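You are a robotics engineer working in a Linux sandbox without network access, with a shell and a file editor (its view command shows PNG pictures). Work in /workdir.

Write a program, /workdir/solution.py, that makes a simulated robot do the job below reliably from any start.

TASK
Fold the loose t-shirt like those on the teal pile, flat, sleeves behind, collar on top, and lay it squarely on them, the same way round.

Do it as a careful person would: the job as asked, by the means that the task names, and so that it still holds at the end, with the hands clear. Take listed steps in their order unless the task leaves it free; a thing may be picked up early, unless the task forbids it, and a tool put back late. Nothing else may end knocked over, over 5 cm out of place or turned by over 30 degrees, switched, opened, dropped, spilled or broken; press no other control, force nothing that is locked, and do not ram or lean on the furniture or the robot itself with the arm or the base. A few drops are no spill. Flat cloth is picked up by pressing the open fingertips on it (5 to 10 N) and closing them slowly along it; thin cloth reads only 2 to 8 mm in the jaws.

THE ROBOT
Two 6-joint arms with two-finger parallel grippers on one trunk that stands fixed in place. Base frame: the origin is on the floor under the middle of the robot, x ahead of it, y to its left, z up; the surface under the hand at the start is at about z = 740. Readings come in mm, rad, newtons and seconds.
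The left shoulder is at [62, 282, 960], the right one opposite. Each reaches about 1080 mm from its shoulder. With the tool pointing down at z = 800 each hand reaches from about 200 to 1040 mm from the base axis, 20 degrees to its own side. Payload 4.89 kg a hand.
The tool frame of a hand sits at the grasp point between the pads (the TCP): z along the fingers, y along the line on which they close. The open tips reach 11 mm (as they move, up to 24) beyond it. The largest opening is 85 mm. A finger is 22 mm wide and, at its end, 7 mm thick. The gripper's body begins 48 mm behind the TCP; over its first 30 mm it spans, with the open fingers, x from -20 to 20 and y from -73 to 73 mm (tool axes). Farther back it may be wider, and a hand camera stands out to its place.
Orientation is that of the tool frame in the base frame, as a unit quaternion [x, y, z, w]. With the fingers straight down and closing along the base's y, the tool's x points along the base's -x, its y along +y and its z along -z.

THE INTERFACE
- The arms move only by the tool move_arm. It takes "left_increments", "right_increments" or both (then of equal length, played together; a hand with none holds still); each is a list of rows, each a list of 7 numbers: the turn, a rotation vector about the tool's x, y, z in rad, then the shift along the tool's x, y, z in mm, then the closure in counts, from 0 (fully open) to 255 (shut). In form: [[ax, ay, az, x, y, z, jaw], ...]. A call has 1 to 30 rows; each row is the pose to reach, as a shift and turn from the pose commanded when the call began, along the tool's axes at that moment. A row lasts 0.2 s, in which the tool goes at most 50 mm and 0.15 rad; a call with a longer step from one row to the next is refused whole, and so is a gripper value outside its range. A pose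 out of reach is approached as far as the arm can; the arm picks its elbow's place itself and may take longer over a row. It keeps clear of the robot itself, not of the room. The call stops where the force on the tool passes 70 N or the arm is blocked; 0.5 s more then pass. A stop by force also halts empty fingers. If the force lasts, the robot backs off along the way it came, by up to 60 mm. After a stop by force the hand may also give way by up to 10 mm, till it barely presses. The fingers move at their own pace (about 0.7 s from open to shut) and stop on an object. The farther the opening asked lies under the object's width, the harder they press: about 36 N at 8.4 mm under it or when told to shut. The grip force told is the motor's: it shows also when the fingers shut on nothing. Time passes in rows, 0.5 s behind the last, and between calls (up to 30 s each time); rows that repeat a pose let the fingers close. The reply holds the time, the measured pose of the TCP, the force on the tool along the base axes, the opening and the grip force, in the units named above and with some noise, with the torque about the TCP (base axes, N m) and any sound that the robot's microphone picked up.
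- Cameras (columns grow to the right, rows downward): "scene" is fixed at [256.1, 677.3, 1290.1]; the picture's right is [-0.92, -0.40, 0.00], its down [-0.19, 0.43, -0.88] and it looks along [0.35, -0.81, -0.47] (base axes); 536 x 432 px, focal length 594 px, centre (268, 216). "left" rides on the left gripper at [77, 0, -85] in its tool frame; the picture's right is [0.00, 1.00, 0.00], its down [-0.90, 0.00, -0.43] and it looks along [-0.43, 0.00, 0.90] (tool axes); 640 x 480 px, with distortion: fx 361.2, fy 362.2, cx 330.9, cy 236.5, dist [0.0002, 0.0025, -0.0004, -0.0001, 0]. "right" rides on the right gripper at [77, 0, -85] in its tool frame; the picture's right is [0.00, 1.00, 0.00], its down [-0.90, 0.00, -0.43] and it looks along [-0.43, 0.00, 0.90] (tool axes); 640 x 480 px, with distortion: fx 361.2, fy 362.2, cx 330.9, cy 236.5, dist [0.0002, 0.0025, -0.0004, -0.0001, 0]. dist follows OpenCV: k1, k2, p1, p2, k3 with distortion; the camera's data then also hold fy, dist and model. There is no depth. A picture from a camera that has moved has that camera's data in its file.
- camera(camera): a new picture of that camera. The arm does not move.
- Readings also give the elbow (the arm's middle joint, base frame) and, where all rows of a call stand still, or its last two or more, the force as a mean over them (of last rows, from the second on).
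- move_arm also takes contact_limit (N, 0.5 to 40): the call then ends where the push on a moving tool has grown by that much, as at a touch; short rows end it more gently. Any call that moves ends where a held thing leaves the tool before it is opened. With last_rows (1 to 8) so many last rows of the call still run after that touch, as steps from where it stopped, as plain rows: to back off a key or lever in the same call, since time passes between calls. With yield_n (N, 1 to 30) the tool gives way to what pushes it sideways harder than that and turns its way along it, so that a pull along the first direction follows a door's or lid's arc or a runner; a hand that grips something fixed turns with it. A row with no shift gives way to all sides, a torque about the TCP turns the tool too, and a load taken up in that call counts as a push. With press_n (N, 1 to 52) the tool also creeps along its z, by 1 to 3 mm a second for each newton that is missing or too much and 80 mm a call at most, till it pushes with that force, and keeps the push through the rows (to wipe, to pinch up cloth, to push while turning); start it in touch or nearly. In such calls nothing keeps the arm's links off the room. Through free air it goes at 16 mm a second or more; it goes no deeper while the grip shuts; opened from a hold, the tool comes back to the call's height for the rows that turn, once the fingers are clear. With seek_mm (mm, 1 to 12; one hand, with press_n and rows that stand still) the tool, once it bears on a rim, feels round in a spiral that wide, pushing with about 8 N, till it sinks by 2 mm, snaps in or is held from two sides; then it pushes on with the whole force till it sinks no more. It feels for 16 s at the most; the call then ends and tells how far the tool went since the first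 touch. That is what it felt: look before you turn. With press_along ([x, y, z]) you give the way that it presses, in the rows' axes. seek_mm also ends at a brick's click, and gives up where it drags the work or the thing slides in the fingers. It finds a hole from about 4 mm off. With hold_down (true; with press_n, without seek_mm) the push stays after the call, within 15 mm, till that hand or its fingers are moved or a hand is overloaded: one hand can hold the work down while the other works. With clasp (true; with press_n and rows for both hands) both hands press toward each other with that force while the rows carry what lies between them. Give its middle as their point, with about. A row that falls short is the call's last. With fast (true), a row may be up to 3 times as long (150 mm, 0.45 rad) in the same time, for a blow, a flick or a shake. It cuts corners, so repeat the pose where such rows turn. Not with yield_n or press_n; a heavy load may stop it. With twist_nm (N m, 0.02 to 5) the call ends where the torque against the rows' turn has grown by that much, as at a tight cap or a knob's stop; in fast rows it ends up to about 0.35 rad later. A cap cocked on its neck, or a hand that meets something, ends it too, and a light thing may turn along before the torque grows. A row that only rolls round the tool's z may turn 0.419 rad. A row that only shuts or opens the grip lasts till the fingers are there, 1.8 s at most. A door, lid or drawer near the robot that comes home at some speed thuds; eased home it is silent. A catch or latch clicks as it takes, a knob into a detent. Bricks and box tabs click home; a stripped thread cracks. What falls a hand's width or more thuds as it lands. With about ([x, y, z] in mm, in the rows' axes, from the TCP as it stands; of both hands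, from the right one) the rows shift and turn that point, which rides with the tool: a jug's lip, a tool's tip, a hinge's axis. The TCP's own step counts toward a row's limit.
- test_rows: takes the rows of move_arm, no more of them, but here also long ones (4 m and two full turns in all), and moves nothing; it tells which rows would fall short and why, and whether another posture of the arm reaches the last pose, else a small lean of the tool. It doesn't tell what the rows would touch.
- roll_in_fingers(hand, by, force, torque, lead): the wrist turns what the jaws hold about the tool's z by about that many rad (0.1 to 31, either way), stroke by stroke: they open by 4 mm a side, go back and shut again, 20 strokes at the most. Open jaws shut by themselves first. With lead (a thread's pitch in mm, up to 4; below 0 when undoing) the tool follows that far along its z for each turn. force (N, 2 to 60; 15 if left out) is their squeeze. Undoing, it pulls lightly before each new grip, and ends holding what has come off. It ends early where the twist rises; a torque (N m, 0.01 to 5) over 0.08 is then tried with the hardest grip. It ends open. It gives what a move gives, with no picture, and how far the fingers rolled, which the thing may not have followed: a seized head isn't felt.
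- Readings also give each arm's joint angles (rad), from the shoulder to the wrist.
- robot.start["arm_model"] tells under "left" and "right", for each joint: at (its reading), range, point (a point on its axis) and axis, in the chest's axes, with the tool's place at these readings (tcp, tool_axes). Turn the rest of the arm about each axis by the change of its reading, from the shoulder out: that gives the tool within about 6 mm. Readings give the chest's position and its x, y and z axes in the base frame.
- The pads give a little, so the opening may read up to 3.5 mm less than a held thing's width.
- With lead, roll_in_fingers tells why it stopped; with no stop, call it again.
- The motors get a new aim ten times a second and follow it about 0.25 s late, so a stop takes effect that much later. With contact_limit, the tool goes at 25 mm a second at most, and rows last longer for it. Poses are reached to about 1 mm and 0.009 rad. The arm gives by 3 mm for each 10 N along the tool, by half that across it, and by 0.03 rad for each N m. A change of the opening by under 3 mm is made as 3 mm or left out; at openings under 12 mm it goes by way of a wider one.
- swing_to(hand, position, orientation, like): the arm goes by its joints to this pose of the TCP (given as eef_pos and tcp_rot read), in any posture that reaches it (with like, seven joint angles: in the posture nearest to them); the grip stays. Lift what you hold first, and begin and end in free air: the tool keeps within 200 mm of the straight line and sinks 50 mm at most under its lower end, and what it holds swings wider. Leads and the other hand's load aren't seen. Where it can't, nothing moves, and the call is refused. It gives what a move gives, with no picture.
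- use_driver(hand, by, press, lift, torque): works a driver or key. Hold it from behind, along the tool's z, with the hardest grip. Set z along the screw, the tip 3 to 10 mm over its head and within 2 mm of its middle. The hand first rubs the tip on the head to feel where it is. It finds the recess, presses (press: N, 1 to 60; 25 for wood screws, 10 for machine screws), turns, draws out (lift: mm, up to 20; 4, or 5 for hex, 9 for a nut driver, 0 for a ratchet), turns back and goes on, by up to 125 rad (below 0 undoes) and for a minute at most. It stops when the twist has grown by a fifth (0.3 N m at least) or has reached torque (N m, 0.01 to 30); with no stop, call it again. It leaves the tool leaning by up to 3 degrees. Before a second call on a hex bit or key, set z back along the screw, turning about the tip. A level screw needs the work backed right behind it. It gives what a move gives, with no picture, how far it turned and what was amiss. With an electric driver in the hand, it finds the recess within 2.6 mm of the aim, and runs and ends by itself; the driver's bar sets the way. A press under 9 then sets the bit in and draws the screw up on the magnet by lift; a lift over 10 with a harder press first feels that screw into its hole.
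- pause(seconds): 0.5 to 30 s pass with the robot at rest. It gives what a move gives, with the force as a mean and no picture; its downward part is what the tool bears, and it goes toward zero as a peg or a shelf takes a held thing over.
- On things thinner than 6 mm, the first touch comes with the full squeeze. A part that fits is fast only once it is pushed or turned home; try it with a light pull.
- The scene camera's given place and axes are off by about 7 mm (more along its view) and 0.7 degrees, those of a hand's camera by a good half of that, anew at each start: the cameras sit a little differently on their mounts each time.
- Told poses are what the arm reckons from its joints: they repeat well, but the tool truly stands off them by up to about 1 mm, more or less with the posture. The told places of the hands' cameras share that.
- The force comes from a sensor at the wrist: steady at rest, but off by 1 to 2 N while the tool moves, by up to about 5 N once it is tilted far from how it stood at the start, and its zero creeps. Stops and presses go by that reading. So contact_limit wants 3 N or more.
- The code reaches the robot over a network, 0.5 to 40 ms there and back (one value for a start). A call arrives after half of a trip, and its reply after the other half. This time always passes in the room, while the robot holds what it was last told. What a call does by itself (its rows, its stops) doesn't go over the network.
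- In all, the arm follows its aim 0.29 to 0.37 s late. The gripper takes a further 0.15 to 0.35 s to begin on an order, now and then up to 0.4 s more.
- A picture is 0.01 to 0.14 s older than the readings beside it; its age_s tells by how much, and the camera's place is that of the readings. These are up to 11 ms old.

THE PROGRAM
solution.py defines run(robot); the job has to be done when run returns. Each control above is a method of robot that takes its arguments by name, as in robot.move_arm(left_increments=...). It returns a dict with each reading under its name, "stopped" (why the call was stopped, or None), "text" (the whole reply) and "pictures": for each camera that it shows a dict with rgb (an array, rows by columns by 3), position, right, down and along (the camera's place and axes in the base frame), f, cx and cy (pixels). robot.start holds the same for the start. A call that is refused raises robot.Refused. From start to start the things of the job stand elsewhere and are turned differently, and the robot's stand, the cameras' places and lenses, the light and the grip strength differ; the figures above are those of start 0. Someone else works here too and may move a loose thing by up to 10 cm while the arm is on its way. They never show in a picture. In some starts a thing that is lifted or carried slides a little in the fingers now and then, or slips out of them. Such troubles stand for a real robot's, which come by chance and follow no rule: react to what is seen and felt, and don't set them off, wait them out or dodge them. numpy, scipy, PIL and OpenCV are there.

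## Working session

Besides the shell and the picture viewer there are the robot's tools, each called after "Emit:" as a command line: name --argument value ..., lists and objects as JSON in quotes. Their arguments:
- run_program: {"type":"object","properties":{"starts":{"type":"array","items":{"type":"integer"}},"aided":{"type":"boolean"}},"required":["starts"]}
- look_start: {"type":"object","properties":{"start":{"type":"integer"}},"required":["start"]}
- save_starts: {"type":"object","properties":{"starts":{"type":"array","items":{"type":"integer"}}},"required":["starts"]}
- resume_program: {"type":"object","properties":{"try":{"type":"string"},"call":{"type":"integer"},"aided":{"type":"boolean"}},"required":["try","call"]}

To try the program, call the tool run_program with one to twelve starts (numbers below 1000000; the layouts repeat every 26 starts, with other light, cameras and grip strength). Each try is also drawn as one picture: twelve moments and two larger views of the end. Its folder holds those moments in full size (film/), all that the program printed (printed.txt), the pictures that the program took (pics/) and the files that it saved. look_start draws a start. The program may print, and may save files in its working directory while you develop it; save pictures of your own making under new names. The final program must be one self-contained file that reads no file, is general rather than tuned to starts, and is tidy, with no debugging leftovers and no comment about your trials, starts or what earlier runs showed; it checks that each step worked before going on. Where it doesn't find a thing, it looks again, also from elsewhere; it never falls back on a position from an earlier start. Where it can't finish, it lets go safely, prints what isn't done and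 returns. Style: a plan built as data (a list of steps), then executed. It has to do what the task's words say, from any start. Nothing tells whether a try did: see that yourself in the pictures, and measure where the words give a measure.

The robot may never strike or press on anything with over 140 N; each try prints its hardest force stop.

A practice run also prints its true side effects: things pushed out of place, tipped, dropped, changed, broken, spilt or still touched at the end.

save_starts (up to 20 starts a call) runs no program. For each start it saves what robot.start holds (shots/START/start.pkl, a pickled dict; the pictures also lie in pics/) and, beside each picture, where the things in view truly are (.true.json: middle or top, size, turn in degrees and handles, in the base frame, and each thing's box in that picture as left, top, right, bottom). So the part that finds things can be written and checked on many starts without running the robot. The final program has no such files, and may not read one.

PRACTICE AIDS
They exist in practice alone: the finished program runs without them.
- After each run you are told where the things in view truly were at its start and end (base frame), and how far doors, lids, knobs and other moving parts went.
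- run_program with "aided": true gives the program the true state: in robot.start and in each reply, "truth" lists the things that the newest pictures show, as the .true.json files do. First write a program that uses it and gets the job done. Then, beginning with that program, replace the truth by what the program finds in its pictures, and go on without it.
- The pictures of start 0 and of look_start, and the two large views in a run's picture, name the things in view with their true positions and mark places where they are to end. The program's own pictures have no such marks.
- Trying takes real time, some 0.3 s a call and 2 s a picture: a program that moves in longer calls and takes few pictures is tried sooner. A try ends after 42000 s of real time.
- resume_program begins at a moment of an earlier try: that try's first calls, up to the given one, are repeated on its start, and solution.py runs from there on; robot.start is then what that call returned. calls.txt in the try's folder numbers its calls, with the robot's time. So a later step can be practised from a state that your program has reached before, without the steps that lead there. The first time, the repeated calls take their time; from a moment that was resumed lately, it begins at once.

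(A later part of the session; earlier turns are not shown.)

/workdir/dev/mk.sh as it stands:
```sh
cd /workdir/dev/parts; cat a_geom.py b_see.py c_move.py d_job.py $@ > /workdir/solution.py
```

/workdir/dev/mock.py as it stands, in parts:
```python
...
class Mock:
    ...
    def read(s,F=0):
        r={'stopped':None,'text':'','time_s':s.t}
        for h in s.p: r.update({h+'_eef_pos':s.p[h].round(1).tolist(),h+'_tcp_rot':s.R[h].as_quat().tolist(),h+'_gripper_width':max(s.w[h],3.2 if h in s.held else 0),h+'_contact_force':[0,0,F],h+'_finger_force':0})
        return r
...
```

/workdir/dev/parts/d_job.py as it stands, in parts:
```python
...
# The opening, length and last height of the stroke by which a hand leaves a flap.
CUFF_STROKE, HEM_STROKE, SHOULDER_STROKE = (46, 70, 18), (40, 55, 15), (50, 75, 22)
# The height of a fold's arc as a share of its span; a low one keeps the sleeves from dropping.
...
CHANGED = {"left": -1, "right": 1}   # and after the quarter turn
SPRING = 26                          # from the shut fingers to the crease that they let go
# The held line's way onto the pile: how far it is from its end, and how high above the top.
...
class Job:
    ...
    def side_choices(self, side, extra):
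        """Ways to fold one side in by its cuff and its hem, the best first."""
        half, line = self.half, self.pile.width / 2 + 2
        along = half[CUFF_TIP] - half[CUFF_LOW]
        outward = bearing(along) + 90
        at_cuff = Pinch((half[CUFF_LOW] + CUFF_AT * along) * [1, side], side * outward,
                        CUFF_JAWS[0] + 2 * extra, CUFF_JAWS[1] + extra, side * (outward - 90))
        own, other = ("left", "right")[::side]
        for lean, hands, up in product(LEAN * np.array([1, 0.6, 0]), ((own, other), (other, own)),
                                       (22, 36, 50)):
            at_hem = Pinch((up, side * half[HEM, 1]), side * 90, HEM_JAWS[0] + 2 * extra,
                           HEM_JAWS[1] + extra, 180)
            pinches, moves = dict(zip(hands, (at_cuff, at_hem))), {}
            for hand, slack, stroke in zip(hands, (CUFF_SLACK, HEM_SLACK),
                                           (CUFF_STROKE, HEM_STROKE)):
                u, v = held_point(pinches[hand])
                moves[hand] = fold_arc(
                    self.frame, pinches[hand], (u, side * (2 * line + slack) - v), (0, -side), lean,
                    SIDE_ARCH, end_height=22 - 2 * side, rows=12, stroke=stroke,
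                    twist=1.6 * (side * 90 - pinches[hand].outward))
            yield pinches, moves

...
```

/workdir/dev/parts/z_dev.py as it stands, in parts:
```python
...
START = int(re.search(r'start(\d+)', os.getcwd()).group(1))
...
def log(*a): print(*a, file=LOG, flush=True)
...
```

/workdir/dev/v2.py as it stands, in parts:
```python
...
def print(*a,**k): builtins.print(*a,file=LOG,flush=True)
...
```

View /workdir/dev/t.png

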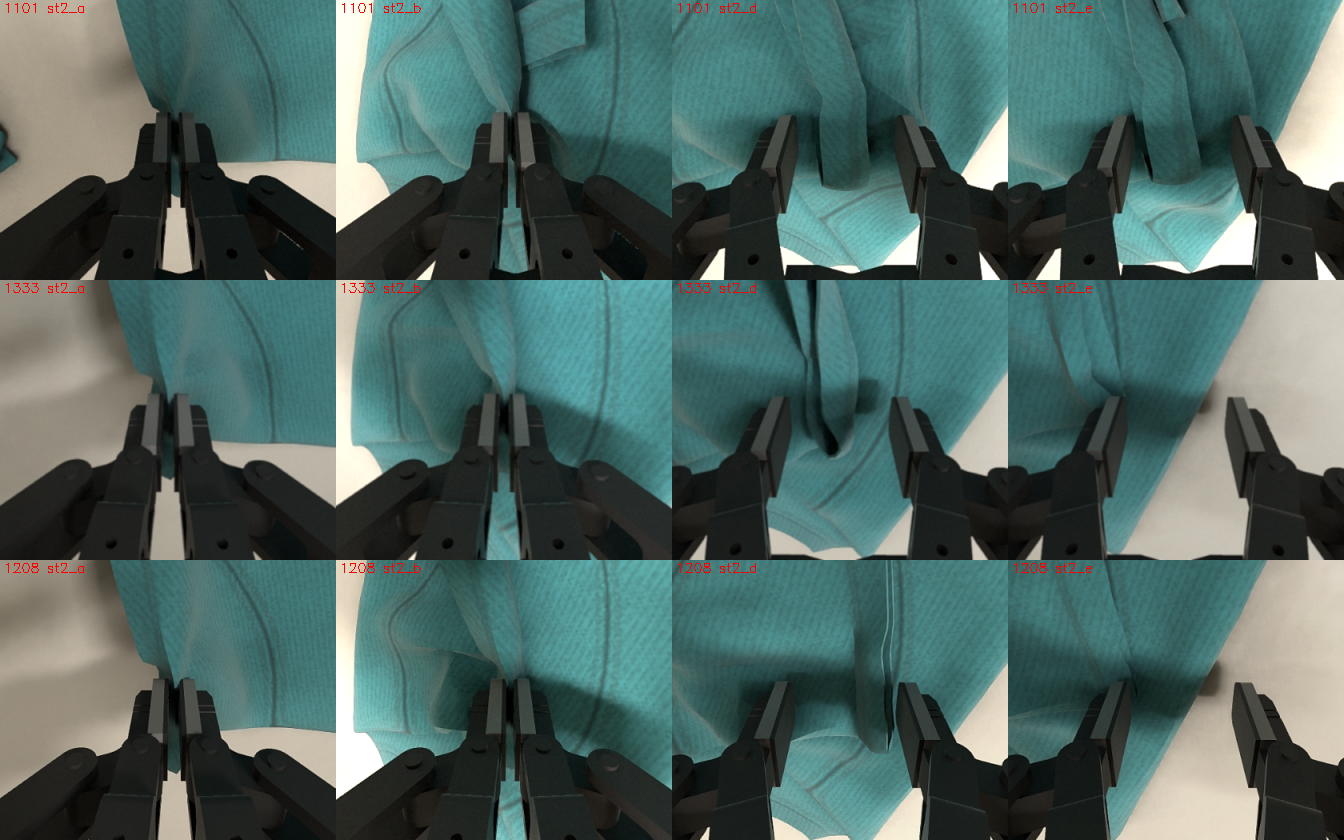

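```bash
cd /workdir; python3 - <<'E'
p='dev/parts/d_job.py'; s=open(p).read()
def rep(a,b):
    global s
    assert s.count(a)==1,a
    s=s.replace(a,b)
rep('''CUFF_STROKE, HEM_STROKE, SHOULDER_STROKE = (46, 70, 18), (40, 55, 15), (50, 75, 22)''','''CUFF_STROKE = {1: (46, 70, 18), -1: (46, 70, 26)}     # the second sleeve lies on the first
HEM_STROKE, SHOULDER_STROKE = (40, 55, 15), (50, 75, 22)''')
rep('(CUFF_STROKE, HEM_STROKE)):','(CUFF_STROKE[side], HEM_STROKE)):')
rep('SPRING = 26 ','SPRING = 29 ')
open(p,'w').write(s)
E
cat >> dev/parts/z_var.py <<'E'
V = {1101: 0, 1413: 0, 1333: 0, 1143: 0, 1356: 1, 1208: 1, 1251: 1, 1231: 1}.get(START, 2)
LEAN, h1, h2 = [(30, 18, 26), (43, 20, 26), (43, 24, 31)][V]
CUFF_STROKE = {1: (46, 70, h1), -1: (46, 70, h2)}
log('variant', LEAN, h1, h2)
E
cat > dev/stages.py <<'E'
import re,sys,glob
out=[]
for f in glob.glob(f'/workdir/runs/{sys.argv[1]}_start*/log.txt'):
    L=open(f).read(); o=[re.findall(r'variant (.*)',L)[0] if 'variant' in L else '',f.split('/')[-2][9:]]
    for n in (1,2):
        S={k:(eval(t),float(top)) for k,t,top in re.findall(r'STAGE %d (\w) (\[\[.*?\]\]) top (\S+)'%n,L)}
        o.append('|'+' '.join('%s %d/%d'%(k,abs(S[k][0][n-1][1]),S[k][1]) for k in 'bcdf' if k in S))
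    o.append('| first moved %d'%(S['f'][0][0][1]-S['a'][0][0][1])); sd=re.findall(r'sides (.*) ends',L)[-1]; o.append(re.findall(r'\[[^\]]*\]',sd)[-1]); o.append('no %d'%L.count(' no: '))
    out.append(' '.join(o))
print('\n'.join(sorted(out)))
E
python3 dev/stages.py 029; sh dev/mk.sh z_dev.py z_var.py; python3 dev/mock.py 3 2>&1 | tail -2
```

```text
 1080 |b 34/30 c 48/36 d 51/33 f 62/19 |b 19/38 c 31/37 d 47/34 f 55/34 | first moved -1 [-97.   92.1] no 0
 1101 |b 21/32 c 3/42 d 12/32 f 39/31 |b 23/38 c 30/47 d 33/46 f 90/38 | first moved 67 [-75.6 122.8] no 3
 1103 |b 22/33 c 37/36 d 44/38 f 57/24 |b 20/38 c 40/38 d 45/35 f 55/33 | first moved 0 [-96.3  89.7] no 0
 1143 |b 15/32 c 6/30 d 10/27 f 66/19 |b 15/36 c 27/44 d 27/44 f 55/30 | first moved 1 [-93.8  93.8] no 0
 1208 |b 9/33 c 7/30 d 13/28 f 63/18 |b 16/37 c 42/40 d 45/35 f 54/35 | first moved 1 [-91.7  92.9] no 0
 1251 |b 20/32 c 32/38 d 34/39 f 56/20 |b 26/37 c 42/35 d 46/32 f 53/31 | first moved 0 [-93.5  92.6] no 0
 1333 |b 23/35 c 34/38 d 49/29 f 60/19 |b 20/35 c 32/44 d 32/44 f 53/25 | first moved 0 [-95.2  92.4] no 0
 1334 |b 14/32 c 32/35 d 35/37 f 61/22 |b 15/35 c 41/36 d 43/33 f 53/34 | first moved -1 [-97.4  90.2] no 3
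 1356 |b 14/45 c 26/42 d 42/42 f 60/18 |b 15/34 c 24/34 d 41/35 f 53/24 | first moved 1 [-94.7  94.4] no 0
 1410 |b 14/34 c 31/34 d 45/31 f 63/20 |b 22/39 c 43/33 d 44/33 f 54/29 | first moved 4 [-96.7  90.8] no 0
 1413 |b 16/31 c 33/40 d 35/40 f 59/22 |b 25/40 c 43/31 d 45/30 f 50/30 | first moved -1 [-94.  92.] no 3
 902 |b 18/31 c 37/37 d 51/30 f 64/23 |b 21/40 c 29/39 d 45/34 f 56/32 | first moved 0 [-91.7  91.3] no 0
3 t=48 [-460.  264.] [ 62. 607.] []
```

Emit:
run_program --starts '[1101,1413,1333,1143,1356,1208,1251,1231,1080,1334,1103,902]' --aided true

```text
start 1101: the program ran to its end; ended at 59 s after 63 calls; force stops 0; side effects: none; picture: runs/030_start1101/film.png
truly, at the start (base frame, mm): teal t-shirt middle [623.0, 97.0, 742.0], its own corners (two of the hem, then the upper outer ends) [[332.0, -31.0, 742.0], [404.0, 327.0, 742.0], [801.0, 341.0, 743.0], [694.0, -197.0, 743.0]], the middle of its top edge [842.0, 53.0, 742.0], 100% lying open; folded teal t-shirt middle [579.0, -391.0, 771.0], turned -85.0 degrees; folded teal t-shirt middle [591.0, -382.0, 750.0], turned -87.0 degrees
truly, at the end (base frame, mm): teal t-shirt middle [618.0, 111.0, 747.0], its own corners (two of the hem, then the upper outer ends) [[368.0, 141.0, 748.0], [379.0, 189.0, 758.0], [719.0, 17.0, 746.0], [726.0, 193.0, 755.0]], the middle of its top edge [839.0, 53.0, 742.0], 50% lying open

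start 1413: the program ran to its end; ended at 61 s after 63 calls; force stops 0; side effects: none; picture: runs/030_start1413/film.png
truly, at the start (base frame, mm): teal t-shirt middle [623.0, 97.0, 742.0], its own corners (two of the hem, then the upper outer ends) [[332.0, -31.0, 742.0], [404.0, 327.0, 742.0], [801.0, 341.0, 743.0], [694.0, -197.0, 743.0]], the middle of its top edge [842.0, 53.0, 742.0], 100% lying open; folded teal t-shirt middle [579.0, -391.0, 771.0], turned -85.0 degrees; folded teal t-shirt middle [591.0, -382.0, 750.0], turned -87.0 degrees
truly, at the end (base frame, mm): teal t-shirt middle [619.0, 100.0, 747.0], its own corners (two of the hem, then the upper outer ends) [[366.0, 115.0, 757.0], [378.0, 187.0, 758.0], [727.0, 20.0, 747.0], [756.0, 126.0, 759.0]], the middle of its top edge [840.0, 56.0, 742.0], 55% lying open

start 1333: the program ran to its end; ended at 58 s after 60 calls; force stops 0; side effects: none; picture: runs/030_start1333/film.png
truly, at the start (base frame, mm): teal t-shirt middle [613.0, -5.0, 742.0], its own corners (two of the hem, then the upper outer ends) [[355.0, -189.0, 742.0], [352.0, 176.0, 743.0], [738.0, 271.0, 743.0], [742.0, -278.0, 743.0]], the middle of its top edge [837.0, -3.0, 742.0], 100% lying open; folded teal t-shirt middle [439.0, -443.0, 771.0], turned -106.0 degrees; folded teal t-shirt middle [449.0, -444.0, 750.0], turned -109.0 degrees
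truly, at the end (base frame, mm): teal t-shirt middle [606.0, -7.0, 747.0], its own corners (two of the hem, then the upper outer ends) [[354.0, -41.0, 758.0], [353.0, 28.0, 758.0], [727.0, -70.0, 748.0], [731.0, 50.0, 759.0]], the middle of its top edge [831.0, -7.0, 742.0], 55% lying open

start 1143: the program ran to its end; ended at 55 s after 60 calls; force stops 0; side effects: none; picture: runs/030_start1143/film.png
truly, at the start (base frame, mm): teal t-shirt middle [507.0, -14.0, 742.0], its own corners (two of the hem, then the upper outer ends) [[276.0, -232.0, 742.0], [224.0, 129.0, 742.0], [593.0, 276.0, 743.0], [672.0, -267.0, 743.0]], the middle of its top edge [729.0, 19.0, 742.0], 100% lying open; folded teal t-shirt middle [403.0, -457.0, 771.0], turned -90.0 degrees; folded teal t-shirt middle [412.0, -453.0, 750.0], turned -92.0 degrees
truly, at the end (base frame, mm): teal t-shirt middle [502.0, -13.0, 747.0], its own corners (two of the hem, then the upper outer ends) [[257.0, -87.0, 758.0], [246.0, -14.0, 758.0], [626.0, -57.0, 749.0], [618.0, 61.0, 756.0]], the middle of its top edge [724.0, 18.0, 742.0], 55% lying open; folded teal t-shirt middle [403.0, -457.0, 771.0], turned -90.0 degrees; folded teal t-shirt middle [412.0, -453.0, 750.0], turned -92.0 degrees

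start 1356: the program ran to its end; ended at 60 s after 60 calls; force stops 0; side effects: none; picture: runs/030_start1356/film.png
truly, at the start (base frame, mm): teal t-shirt middle [490.0, 95.0, 742.0], its own corners (two of the hem, then the upper outer ends) [[239.0, -99.0, 742.0], [222.0, 265.0, 742.0], [604.0, 376.0, 743.0], [630.0, -173.0, 743.0]], the middle of its top edge [714.0, 106.0, 742.0], 100% lying open; folded teal t-shirt middle [380.0, -396.0, 771.0], turned -83.0 degrees; folded teal t-shirt middle [392.0, -386.0, 750.0], turned -86.0 degrees
truly, at the end (base frame, mm): teal t-shirt middle [484.0, 98.0, 747.0], its own corners (two of the hem, then the upper outer ends) [[231.0, 49.0, 758.0], [230.0, 121.0, 758.0], [616.0, 96.0, 764.0], [602.0, 161.0, 758.0]], the middle of its top edge [708.0, 106.0, 742.0], 53% lying open

start 1208: the program ran to its end; ended at 56 s after 60 calls; force stops 0; side effects: none; picture: runs/030_start1208/film.png
truly, at the start (base frame, mm): teal t-shirt middle [595.0, 33.0, 742.0], its own corners (two of the hem, then the upper outer ends) [[336.0, -150.0, 742.0], [335.0, 215.0, 742.0], [721.0, 308.0, 743.0], [723.0, -241.0, 743.0]], the middle of its top edge [819.0, 34.0, 742.0], 100% lying open; folded teal t-shirt middle [534.0, -488.0, 771.0], turned -60.0 degrees; folded teal t-shirt middle [540.0, -480.0, 750.0], turned -62.0 degrees
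truly, at the end (base frame, mm): teal t-shirt middle [588.0, 33.0, 746.0], its own corners (two of the hem, then the upper outer ends) [[335.0, -5.0, 758.0], [336.0, 74.0, 758.0], [705.0, -32.0, 748.0], [708.0, 94.0, 760.0]], the middle of its top edge [813.0, 34.0, 742.0], 54% lying open

start 1251: the program ran to its end; ended at 57 s after 60 calls; force stops 0; side effects: none; picture: runs/030_start1251/film.png
truly, at the start (base frame, mm): teal t-shirt middle [497.0, -31.0, 742.0], its own corners (two of the hem, then the upper outer ends) [[224.0, -192.0, 742.0], [252.0, 171.0, 742.0], [645.0, 233.0, 743.0], [602.0, -314.0, 743.0]], the middle of its top edge [720.0, -48.0, 742.0], 100% lying open; folded teal t-shirt middle [499.0, -508.0, 771.0], turned -112.0 degrees; folded teal t-shirt middle [509.0, -505.0, 750.0], turned -114.0 degrees
truly, at the end (base frame, mm): teal t-shirt middle [490.0, -32.0, 747.0], its own corners (two of the hem, then the upper outer ends) [[235.0, -47.0, 758.0], [242.0, 27.0, 758.0], [596.0, -111.0, 750.0], [617.0, 16.0, 757.0]], the middle of its top edge [715.0, -48.0, 742.0], 54% lying open

start 1231: the program ran to its end; ended at 59 s after 63 calls; force stops 0; side effects: none; picture: runs/030_start1231/film.png
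truly, at the start (base frame, mm): teal t-shirt middle [623.0, 97.0, 742.0], its own corners (two of the hem, then the upper outer ends) [[332.0, -31.0, 742.0], [404.0, 327.0, 742.0], [801.0, 341.0, 743.0], [694.0, -197.0, 743.0]], the middle of its top edge [842.0, 53.0, 742.0], 100% lying open; folded teal t-shirt middle [579.0, -391.0, 771.0], turned -85.0 degrees; folded teal t-shirt middle [591.0, -382.0, 750.0], turned -87.0 degrees
truly, at the end (base frame, mm): teal t-shirt middle [619.0, 114.0, 747.0], its own corners (two of the hem, then the upper outer ends) [[361.0, 112.0, 752.0], [378.0, 182.0, 758.0], [733.0, 86.0, 753.0], [727.0, 178.0, 768.0]], the middle of its top edge [838.0, 57.0, 742.0], 54% lying open

start 1080: the program ran to its end; ended at 60 s after 60 calls; force stops 0; side effects: none; picture: runs/030_start1080/film.png
truly, at the start (base frame, mm): teal t-shirt middle [517.0, 92.0, 742.0], its own corners (two of the hem, then the upper outer ends) [[241.0, -65.0, 742.0], [276.0, 298.0, 742.0], [670.0, 353.0, 743.0], [617.0, -193.0, 743.0]], the middle of its top edge [740.0, 71.0, 742.0], 100% lying open; folded teal t-shirt middle [476.0, -411.0, 771.0], turned -78.0 degrees; folded teal t-shirt middle [487.0, -398.0, 750.0], turned -81.0 degrees
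truly, at the end (base frame, mm): teal t-shirt middle [512.0, 92.0, 747.0], its own corners (two of the hem, then the upper outer ends) [[254.0, 79.0, 758.0], [263.0, 154.0, 759.0], [647.0, 51.0, 751.0], [641.0, 137.0, 760.0]], the middle of its top edge [735.0, 68.0, 742.0], 54% lying open

start 1334: the program ran to its end; ended at 57 s after 63 calls; force stops 0; side effects: none; picture: runs/030_start1334/film.png
truly, at the start (base frame, mm): teal t-shirt middle [643.0, 125.0, 742.0], its own corners (two of the hem, then the upper outer ends) [[404.0, -84.0, 742.0], [365.0, 279.0, 743.0], [740.0, 411.0, 743.0], [798.0, -134.0, 743.0]], the middle of its top edge [866.0, 149.0, 742.0], 100% lying open; folded teal t-shirt middle [507.0, -329.0, 771.0], turned -94.0 degrees; folded teal t-shirt middle [516.0, -330.0, 750.0], turned -97.0 degrees
truly, at the end (base frame, mm): teal t-shirt middle [636.0, 124.0, 747.0], its own corners (two of the hem, then the upper outer ends) [[388.0, 62.0, 758.0], [381.0, 137.0, 758.0], [758.0, 71.0, 750.0], [758.0, 190.0, 754.0]], the middle of its top edge [859.0, 148.0, 742.0], 54% lying open

start 1103: the program ran to its end; ended at 60 s after 63 calls; force stops 0; side effects: none; picture: runs/030_start1103/film.png
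truly, at the start (base frame, mm): teal t-shirt middle [568.0, 102.0, 742.0], its own corners (two of the hem, then the upper outer ends) [[314.0, -89.0, 742.0], [303.0, 275.0, 742.0], [686.0, 380.0, 743.0], [703.0, -169.0, 743.0]], the middle of its top edge [792.0, 109.0, 742.0], 100% lying open; folded teal t-shirt middle [568.0, -345.0, 771.0], turned -87.0 degrees; folded teal t-shirt middle [578.0, -339.0, 750.0], turned -90.0 degrees
truly, at the end (base frame, mm): teal t-shirt middle [563.0, 99.0, 747.0], its own corners (two of the hem, then the upper outer ends) [[311.0, 57.0, 758.0], [309.0, 130.0, 758.0], [670.0, 41.0, 759.0], [688.0, 153.0, 752.0]], the middle of its top edge [788.0, 103.0, 742.0], 54% lying open; folded teal t-shirt middle [568.0, -345.0, 771.0], turned -87.0 degrees; folded teal t-shirt middle [578.0, -339.0, 750.0], turned -90.0 degrees

start 902: the program ran to its end; ended at 58 s after 60 calls; force stops 0; side effects: none; picture: runs/030_start902/film.png
truly, at the start (base frame, mm): teal t-shirt middle [555.0, 44.0, 742.0], its own corners (two of the hem, then the upper outer ends) [[270.0, -96.0, 742.0], [327.0, 264.0, 742.0], [723.0, 295.0, 743.0], [637.0, -247.0, 743.0]], the middle of its top edge [776.0, 9.0, 742.0], 100% lying open; folded teal t-shirt middle [523.0, -460.0, 771.0], turned -110.0 degrees; folded teal t-shirt middle [533.0, -459.0, 750.0], turned -112.0 degrees
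truly, at the end (base frame, mm): teal t-shirt middle [549.0, 45.0, 747.0], its own corners (two of the hem, then the upper outer ends) [[294.0, 49.0, 758.0], [307.0, 124.0, 758.0], [656.0, -33.0, 751.0], [683.0, 84.0, 753.0]], the middle of its top edge [772.0, 7.0, 742.0], 54% lying open
```

```bash
cd /workdir; python3 dev/stages.py 030
```

```text
30 18 26 1101 |b 23/34 c 37/30 d 37/30 f 55/19 |b 24/39 c 29/39 d 29/39 f 46/119 | first moved 2 [-67.4  91.6] no 3
30 18 26 1143 |b 18/32 c 25/33 d 31/28 f 56/22 |b 14/38 c 22/40 d 24/38 f 52/35 | first moved 0 [-93.7  95.4] no 0
30 18 26 1333 |b 25/36 c 31/37 d 45/33 f 58/27 |b 20/36 c 28/39 d 28/39 f 51/30 | first moved -1 [-95.   92.5] no 0
30 18 26 1413 |b 10/33 c 22/36 d 23/36 f 53/25 |b 22/36 c 31/37 d 32/37 f 51/30 | first moved -1 [-94.4  91.7] no 3
43 20 26 1208 |b 13/38 c 35/31 d 43/33 f 66/23 |b 18/43 c 27/35 d 46/40 f 55/24 | first moved 1 [-95.1  89.5] no 0
43 20 26 1231 |b 20/40 c 32/40 d 48/29 f 64/25 |b 31/40 c 45/35 d 48/49 f 97/37 | first moved 76 [-77.8 114.2] no 3
43 20 26 1251 |b 14/38 c 37/40 d 49/30 f 72/18 |b 24/43 c 45/34 d 45/35 f 52/34 | first moved 1 [-92.3  89.2] no 0
43 20 26 1356 |b 16/46 c 1/43 d 0/31 f 32/40 |b 19/40 c 31/46 d 40/45 f 55/38 | first moved 27 [-94.9  89.6] no 0
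43 24 31 1080 |b 15/44 c 3/42 d 10/38 f 34/35 |b 14/40 c 22/41 d 26/37 f 52/48 | first moved 5 [-97.5  91.6] no 0
43 24 31 1103 |b 25/34 c 46/40 d 48/41 f 67/29 |b 28/38 c 34/38 d 35/38 f 46/42 | first moved 4 [-92.  91.] no 3
43 24 31 1334 |b 15/40 c 34/41 d 48/31 f 66/24 |b 29/38 c 18/48 d 22/32 f 49/32 | first moved 4 [-98.5  90.5] no 3
43 24 31 902 |b 20/37 c 37/33 d 47/37 f 60/29 |b 24/42 c 33/43 d 48/34 f 56/34 | first moved 1 [-93.   90.1] no 0
```

```bash
cd /workdir; python3 - <<'E'
import cv2,numpy as np
rows=[]
for s in (1101,1231,1356):
    r=[]
    for n in (('st2_b','st2_d','st2_e','st2_f') if s!=1356 else ('st1_b','st1_c','st1_d','st1_e')):
        im=cv2.imread(f'runs/030_start{s}/{n}.png')[60:480,80:580]; g=im.astype('f4'); g=g*(120/np.percentile(g[...,1],55)); im=np.clip(g,0,255).astype('u1')
        im=cv2.resize(im,None,fx=.68,fy=.68,interpolation=cv2.INTER_AREA); cv2.putText(im,f'{s} {n}',(3,12),0,.45,(0,0,255),1); r.append(im)
    rows.append(np.hstack(r))
cv2.imwrite('dev/t.png',np.vstack(rows))
E
grep -A22 "fold the right" runs/030_start1101/log.txt | cut -c1-210;  grep "STAGE 2" runs/030_start1231/log.txt | cut -c1-140
```

```text
fold the right side in t=37.5  
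   no: left hand would fall short: row 15 (row 15: joint 6 at its end (1 is at the shoulder); short by 7.0 mm and 0.052 rad; another posture of the
   no: left hand would fall short: row 14, 15 (row 14: joint 6 at its end (1 is at the shoulder); short by 3.0 mm and 0.017 rad; another posture of
   no: left hand would fall short: row 14, 15 (row 14: joint 6 at its end (1 is at the shoulder); short by 4.0 mm and 0.017 rad; another posture of
   mismatch 0.00
   mismatch 0.00
   press 3  t=43.4 L[ 672. -157.  766.] Fz7.2 w26.0 g0.1 R[357.  -7. 766.] Fz7.8 w28.5 g0.1 
   press 6  t=45.3 L[ 677. -149.  766.] Fz5.2 w4.5 g6.3 R[359.   5. 766.] Fz5.4 w3.5 g31.3 
   move 3  t=46.6 L[ 686. -109.  834.] Fz-0.3 w4.5 g6.2 R[361.  18. 789.] Fz0.1 w3.5 g32.0 
   STAGE 2 a [[371, -67, 14], [398, -219, 74]] top 81.0 hand [364, -198, 94]
   move 9  t=49.2 L[728. 110. 785.] Fz-1.3 w4.5 g5.3 R[376.  88. 785.] Fz0.6 w3.2 g32.5 
   STAGE 2 b [[372, -67, 11], [399, 24, 19]] top 39.0 hand [364, 25, 45]
   STAGE 2 c [[372, -67, 11], [397, 29, 19]] top 39.0 hand [364, 25, 44]
   STAGE 2 d [[372, -67, 11], [397, 29, 19]] top 39.0 hand [365, 24, 44]
   STAGE 2 e [[373, -66, 11], [393, 64, 22]] top 40.0 hand [364, 84, 47]
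   STAGE 2 f [[373, -65, 14], [400, 46, 110]] top 119.0 hand [364, 83, 126]
   TRUE own [[6, -14, 8], [7, 35, 18], [375, -62, 6], [346, 111, 15]] neck [485, -2, 2] top 24.0 box [[5, -90], [501, -58], [483, 83], [3, 98]] open 0.5
   sides [-91.9 100.1] [-93.2 101.9] [-89.9 102.1] [-77.8 112.7] [-67.4  91.6] ends [ -2.4 485.2] [  2.5 496.1] [  3.3 483.4] [ -0.3 497.8] [ -2.9 342.1] at [364.9 155.8] -12.0
   real 775
   STAGE 2 a [[378, -68, 12], [396, -209, 77]] top 80.0 hand [365, -197, 94]
   STAGE 2 b [[379, -69, 10], [390, 31, 18]] top 40.0 hand [365, 30, 41]
   STAGE 2 c [[379, -66, 9], [380, 45, 23]] top 35.0 hand [365, 30, 42]
   STAGE 2 d [[380, -50, 13], [377, 48, 41]] top 49.0 hand [365, 26, 44]
   STAGE 2 e [[374, 6, 14], [352, 99, 28]] top 37.0 hand [365, 84, 46]
   STAGE 2 f [[375, 8, 13], [351, 97, 28]] top 37.0 hand [364, 84, 126]
```

View /workdir/dev/t.png

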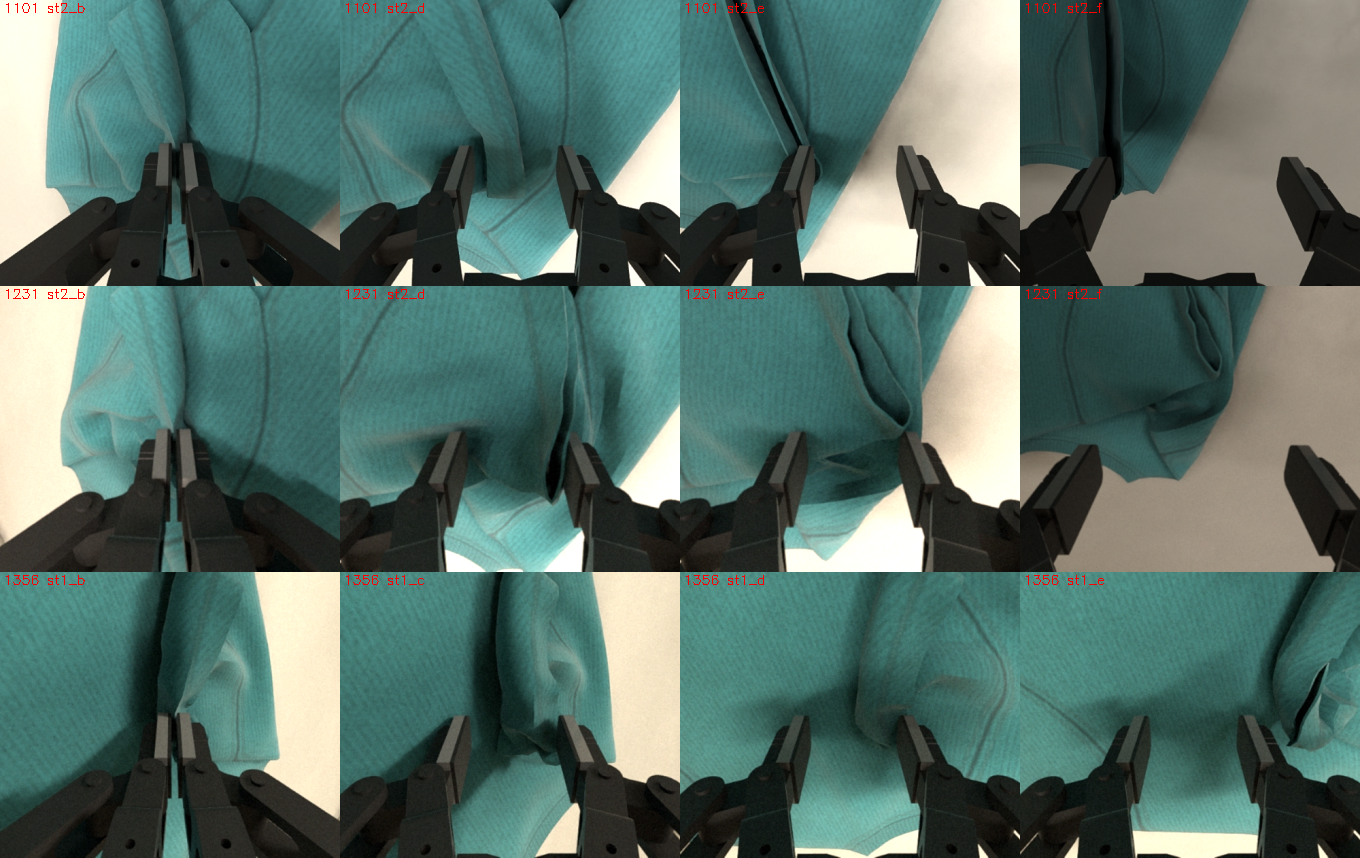

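```bash
cd /workdir; python3 - <<'E'
p='dev/parts/z_var.py'; s=open(p).read(); s=s[:s.index('V = {1101')]
s+='''V = int(START in (1413, 1439, 1491, 1543, 1333, 1080))
LENGTH, h1, h2 = [(44, 18, 22), (54, 18, 22)][V]
CUFF_STROKE = {1: (46, LENGTH + 6, h1), -1: (46, LENGTH, h2)}
log('variant', LENGTH, h1, h2)
'''
open(p,'w').write(s)
E
sh dev/mk.sh z_dev.py z_var.py; python3 dev/mock.py 3 2>&1 | tail -1
```

```text
3 t=47 [-460.  264.] [ 62. 606.] []
```

Emit:
run_program --starts '[1101,1231,1465,1517,1356,1208,1413,1439,1491,1543,1333,1080]' --aided true

```text
start 1101: the program ran to its end; ended at 58 s after 63 calls; force stops 0; side effects: none; picture: runs/031_start1101/film.png
truly, at the start (base frame, mm): teal t-shirt middle [623.0, 97.0, 742.0], its own corners (two of the hem, then the upper outer ends) [[332.0, -31.0, 742.0], [404.0, 327.0, 742.0], [801.0, 341.0, 743.0], [694.0, -197.0, 743.0]], the middle of its top edge [842.0, 53.0, 742.0], 100% lying open; folded teal t-shirt middle [579.0, -391.0, 771.0], turned -85.0 degrees; folded teal t-shirt middle [591.0, -382.0, 750.0], turned -87.0 degrees
truly, at the end (base frame, mm): teal t-shirt middle [619.0, 101.0, 747.0], its own corners (two of the hem, then the upper outer ends) [[363.0, 117.0, 758.0], [378.0, 187.0, 758.0], [723.0, 26.0, 748.0], [757.0, 127.0, 767.0]], the middle of its top edge [839.0, 55.0, 742.0], 54% lying open

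start 1231: the program ran to its end; ended at 58 s after 63 calls; force stops 0; side effects: none; picture: runs/031_start1231/film.png
truly, at the start (base frame, mm): teal t-shirt middle [623.0, 97.0, 742.0], its own corners (two of the hem, then the upper outer ends) [[332.0, -31.0, 742.0], [404.0, 327.0, 742.0], [801.0, 341.0, 743.0], [694.0, -197.0, 743.0]], the middle of its top edge [842.0, 53.0, 742.0], 100% lying open; folded teal t-shirt middle [579.0, -391.0, 771.0], turned -85.0 degrees; folded teal t-shirt middle [591.0, -382.0, 750.0], turned -87.0 degrees
truly, at the end (base frame, mm): teal t-shirt middle [618.0, 98.0, 747.0], its own corners (two of the hem, then the upper outer ends) [[364.0, 111.0, 757.0], [376.0, 184.0, 758.0], [718.0, 15.0, 752.0], [744.0, 129.0, 757.0]], the middle of its top edge [839.0, 55.0, 742.0], 54% lying open

start 1465: the program ran to its end; ended at 63 s after 63 calls; force stops 0; side effects: none; picture: runs/031_start1465/film.png
truly, at the start (base frame, mm): teal t-shirt middle [623.0, 97.0, 742.0], its own corners (two of the hem, then the upper outer ends) [[332.0, -31.0, 742.0], [404.0, 327.0, 742.0], [801.0, 342.0, 743.0], [694.0, -196.0, 743.0]], the middle of its top edge [842.0, 54.0, 742.0], 100% lying open; folded teal t-shirt middle [579.0, -390.0, 771.0], turned -85.0 degrees; folded teal t-shirt middle [592.0, -382.0, 750.0], turned -87.0 degrees; square tray middle [771.0, 755.0, 751.0], turned -90.0 degrees
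truly, at the end (base frame, mm): teal t-shirt middle [616.0, 100.0, 746.0], its own corners (two of the hem, then the upper outer ends) [[362.0, 117.0, 758.0], [376.0, 185.0, 758.0], [714.0, 17.0, 757.0], [749.0, 132.0, 760.0]], the middle of its top edge [837.0, 55.0, 742.0], 54% lying open

start 1517: the program ran to its end; ended at 56 s after 63 calls; force stops 0; side effects: none; picture: runs/031_start1517/film.png
truly, at the start (base frame, mm): teal t-shirt middle [623.0, 97.0, 742.0], its own corners (two of the hem, then the upper outer ends) [[332.0, -31.0, 742.0], [404.0, 327.0, 742.0], [801.0, 341.0, 743.0], [694.0, -197.0, 743.0]], the middle of its top edge [842.0, 53.0, 742.0], 100% lying open; folded teal t-shirt middle [579.0, -391.0, 771.0], turned -85.0 degrees; folded teal t-shirt middle [591.0, -382.0, 750.0], turned -87.0 degrees
truly, at the end (base frame, mm): teal t-shirt middle [617.0, 97.0, 747.0], its own corners (two of the hem, then the upper outer ends) [[363.0, 112.0, 758.0], [376.0, 185.0, 758.0], [731.0, 24.0, 745.0], [752.0, 128.0, 759.0]], the middle of its top edge [840.0, 57.0, 742.0], 53% lying open

start 1356: the program ran to its end; ended at 59 s after 60 calls; force stops 0; side effects: none; picture: runs/031_start1356/film.png
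truly, at the start (base frame, mm): teal t-shirt middle [490.0, 95.0, 742.0], its own corners (two of the hem, then the upper outer ends) [[239.0, -99.0, 742.0], [222.0, 265.0, 742.0], [604.0, 376.0, 743.0], [630.0, -173.0, 743.0]], the middle of its top edge [714.0, 106.0, 742.0], 100% lying open; folded teal t-shirt middle [380.0, -396.0, 771.0], turned -83.0 degrees; folded teal t-shirt middle [392.0, -386.0, 750.0], turned -86.0 degrees
truly, at the end (base frame, mm): teal t-shirt middle [485.0, 93.0, 747.0], its own corners (two of the hem, then the upper outer ends) [[232.0, 51.0, 758.0], [229.0, 121.0, 758.0], [608.0, 43.0, 747.0], [608.0, 146.0, 759.0]], the middle of its top edge [710.0, 103.0, 742.0], 53% lying open

start 1208: the program ran to its end; ended at 55 s after 60 calls; force stops 0; side effects: none; picture: runs/031_start1208/film.png
truly, at the start (base frame, mm): teal t-shirt middle [595.0, 33.0, 742.0], its own corners (two of the hem, then the upper outer ends) [[336.0, -150.0, 742.0], [335.0, 215.0, 742.0], [721.0, 308.0, 743.0], [723.0, -241.0, 743.0]], the middle of its top edge [819.0, 34.0, 742.0], 100% lying open; folded teal t-shirt middle [534.0, -488.0, 771.0], turned -60.0 degrees; folded teal t-shirt middle [540.0, -480.0, 750.0], turned -62.0 degrees
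truly, at the end (base frame, mm): teal t-shirt middle [591.0, 34.0, 747.0], its own corners (two of the hem, then the upper outer ends) [[338.0, 2.0, 758.0], [337.0, 71.0, 759.0], [707.0, -26.0, 745.0], [733.0, 41.0, 769.0]], the middle of its top edge [815.0, 36.0, 742.0], 53% lying open

start 1413: the program ran to its end; ended at 59 s after 63 calls; force stops 0; side effects: none; picture: runs/031_start1413/film.png
truly, at the start (base frame, mm): teal t-shirt middle [623.0, 97.0, 742.0], its own corners (two of the hem, then the upper outer ends) [[332.0, -31.0, 742.0], [404.0, 327.0, 742.0], [801.0, 341.0, 743.0], [694.0, -197.0, 743.0]], the middle of its top edge [842.0, 53.0, 742.0], 100% lying open; folded teal t-shirt middle [579.0, -391.0, 771.0], turned -85.0 degrees; folded teal t-shirt middle [591.0, -382.0, 750.0], turned -87.0 degrees
truly, at the end (base frame, mm): teal t-shirt middle [619.0, 100.0, 746.0], its own corners (two of the hem, then the upper outer ends) [[364.0, 113.0, 758.0], [377.0, 189.0, 759.0], [720.0, 14.0, 751.0], [749.0, 134.0, 759.0]], the middle of its top edge [841.0, 58.0, 742.0], 55% lying open

start 1439: the program ran to its end; ended at 58 s after 63 calls; force stops 0; side effects: none; picture: runs/031_start1439/film.png
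truly, at the start (base frame, mm): teal t-shirt middle [623.0, 97.0, 742.0], its own corners (two of the hem, then the upper outer ends) [[332.0, -31.0, 742.0], [404.0, 327.0, 742.0], [801.0, 342.0, 743.0], [694.0, -196.0, 743.0]], the middle of its top edge [842.0, 54.0, 742.0], 100% lying open; folded teal t-shirt middle [579.0, -390.0, 771.0], turned -85.0 degrees; folded teal t-shirt middle [592.0, -382.0, 750.0], turned -87.0 degrees
truly, at the end (base frame, mm): teal t-shirt middle [617.0, 99.0, 747.0], its own corners (two of the hem, then the upper outer ends) [[360.0, 113.0, 757.0], [378.0, 186.0, 758.0], [721.0, 17.0, 748.0], [752.0, 130.0, 759.0]], the middle of its top edge [837.0, 54.0, 742.0], 54% lying open

start 1491: the program ran to its end; ended at 60 s after 63 calls; force stops 0; side effects: none; picture: runs/031_start1491/film.png
truly, at the start (base frame, mm): teal t-shirt middle [623.0, 97.0, 742.0], its own corners (two of the hem, then the upper outer ends) [[332.0, -31.0, 742.0], [404.0, 327.0, 742.0], [801.0, 342.0, 743.0], [694.0, -196.0, 743.0]], the middle of its top edge [842.0, 54.0, 742.0], 100% lying open; folded teal t-shirt middle [579.0, -390.0, 771.0], turned -85.0 degrees; folded teal t-shirt middle [592.0, -382.0, 750.0], turned -87.0 degrees
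truly, at the end (base frame, mm): teal t-shirt middle [618.0, 100.0, 747.0], its own corners (two of the hem, then the upper outer ends) [[361.0, 116.0, 758.0], [376.0, 188.0, 758.0], [724.0, 17.0, 749.0], [752.0, 119.0, 753.0]], the middle of its top edge [839.0, 54.0, 742.0], 54% lying open

start 1543: the program ran to its end; ended at 61 s after 63 calls; force stops 0; side effects: none; picture: runs/031_start1543/film.png
truly, at the start (base frame, mm): teal t-shirt middle [623.0, 97.0, 742.0], its own corners (two of the hem, then the upper outer ends) [[332.0, -31.0, 742.0], [404.0, 327.0, 742.0], [801.0, 341.0, 743.0], [694.0, -197.0, 743.0]], the middle of its top edge [842.0, 53.0, 742.0], 100% lying open; folded teal t-shirt middle [579.0, -391.0, 771.0], turned -85.0 degrees; folded teal t-shirt middle [591.0, -382.0, 750.0], turned -87.0 degrees
truly, at the end (base frame, mm): teal t-shirt middle [617.0, 97.0, 747.0], its own corners (two of the hem, then the upper outer ends) [[361.0, 112.0, 758.0], [377.0, 184.0, 758.0], [722.0, 13.0, 748.0], [757.0, 116.0, 751.0]], the middle of its top edge [838.0, 54.0, 742.0], 54% lying open

start 1333: the program ran to its end; ended at 58 s after 60 calls; force stops 0; side effects: none; picture: runs/031_start1333/film.png
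truly, at the start (base frame, mm): teal t-shirt middle [613.0, -5.0, 742.0], its own corners (two of the hem, then the upper outer ends) [[355.0, -189.0, 742.0], [352.0, 176.0, 743.0], [738.0, 271.0, 743.0], [742.0, -278.0, 743.0]], the middle of its top edge [837.0, -3.0, 742.0], 100% lying open; folded teal t-shirt middle [439.0, -443.0, 771.0], turned -106.0 degrees; folded teal t-shirt middle [449.0, -444.0, 750.0], turned -109.0 degrees
truly, at the end (base frame, mm): teal t-shirt middle [607.0, -6.0, 746.0], its own corners (two of the hem, then the upper outer ends) [[354.0, -37.0, 758.0], [353.0, 29.0, 758.0], [729.0, -72.0, 747.0], [732.0, 53.0, 755.0]], the middle of its top edge [832.0, -7.0, 742.0], 54% lying open

start 1080: the program ran to its end; ended at 58 s after 60 calls; force stops 0; side effects: none; picture: runs/031_start1080/film.png
truly, at the start (base frame, mm): teal t-shirt middle [517.0, 92.0, 742.0], its own corners (two of the hem, then the upper outer ends) [[241.0, -65.0, 742.0], [276.0, 298.0, 742.0], [670.0, 353.0, 743.0], [617.0, -193.0, 743.0]], the middle of its top edge [740.0, 71.0, 742.0], 100% lying open; folded teal t-shirt middle [476.0, -411.0, 771.0], turned -78.0 degrees; folded teal t-shirt middle [487.0, -398.0, 750.0], turned -81.0 degrees
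truly, at the end (base frame, mm): teal t-shirt middle [512.0, 94.0, 747.0], its own corners (two of the hem, then the upper outer ends) [[259.0, 102.0, 750.0], [263.0, 151.0, 758.0], [624.0, 19.0, 746.0], [638.0, 71.0, 778.0]], the middle of its top edge [735.0, 67.0, 742.0], 51% lying open
```

```bash
cd /workdir; python3 dev/stages.py 031; python3 - <<'E'
import cv2,numpy as np
rows=[]
for S in ((1101,1231,1465,1517,1356,1208),(1413,1439,1491,1543,1333,1080)):
  for k in (1,2):
    r=[]
    for s in S:
        im=cv2.imread(f'runs/031_start{s}/look{k}.png')[10:240,30:290]; im=cv2.resize(im,None,fx=.8,fy=.8,interpolation=cv2.INTER_AREA)
        g=im.astype('f4'); im=np.clip((g-g.mean((0,1)))*1.3+g.mean((0,1))+15,0,255).astype('u1'); cv2.putText(im,f'{s} look{k}',(3,12),0,.45,(0,0,255),1); r.append(im)
    rows.append(np.hstack(r))
cv2.imwrite('dev/t.png',np.vstack(rows))
E
```

```text
44 18 22 1101 |b 27/29 c 47/33 d 49/32 f 54/19 |b 22/38 c 30/42 d 37/43 f 48/40 | first moved 6 [-93.   93.1] no 3
44 18 22 1208 |b 24/31 c 39/35 d 45/27 f 58/19 |b 25/36 c 28/41 d 28/40 f 18/116 | first moved 0 [-93.5  91.1] no 0
44 18 22 1231 |b 16/33 c 31/30 d 33/31 f 58/23 |b 17/36 c 42/39 d 44/36 f 50/27 | first moved 1 [-97.9  91.1] no 3
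44 18 22 1356 |b 23/31 c 36/33 d 41/37 f 54/25 |b 18/35 c 22/44 d 22/44 f 41/42 | first moved 0 [-95.3  87.8] no 0
44 18 22 1465 |b 19/33 c 29/34 d 42/38 f 58/21 |b 23/40 c 42/38 d 46/35 f 52/32 | first moved 2 [-93.8  90.7] no 3
44 18 22 1517 |b 25/32 c 38/31 d 44/35 f 48/29 |b 23/36 c 42/36 d 44/36 f 50/36 | first moved 0 [-91.1  82.9] no 3
54 18 22 1080 |b 23/31 c 40/32 d 45/36 f 55/20 |b 18/35 c 26/41 d 27/42 f 30/117 | first moved 1 [-90.1  91.4] no 0
54 18 22 1333 |b 22/33 c 31/39 d 32/39 f 61/28 |b 23/36 c 30/42 d 31/41 f 53/32 | first moved -1 [-93.5  92.5] no 0
54 18 22 1413 |b 18/32 c 31/38 d 46/30 f 61/19 |b 26/39 c 46/40 d 47/39 f 55/26 | first moved -1 [-94.2  91.9] no 3
54 18 22 1439 |b 21/33 c 25/40 d 37/36 f 56/19 |b 19/41 c 26/40 d 27/40 f 53/37 | first moved 0 [-94.3  91.7] no 3
54 18 22 1491 |b 18/33 c 25/33 d 27/33 f 55/33 |b 25/35 c 27/39 d 36/34 f 44/31 | first moved 0 [-93.9  90.6] no 3
54 18 22 1543 |b 20/39 c 33/29 d 33/29 f 56/28 |b 22/35 c 13/43 d 20/32 f 38/33 | first moved -1 [-94.4  90.2] no 3
```

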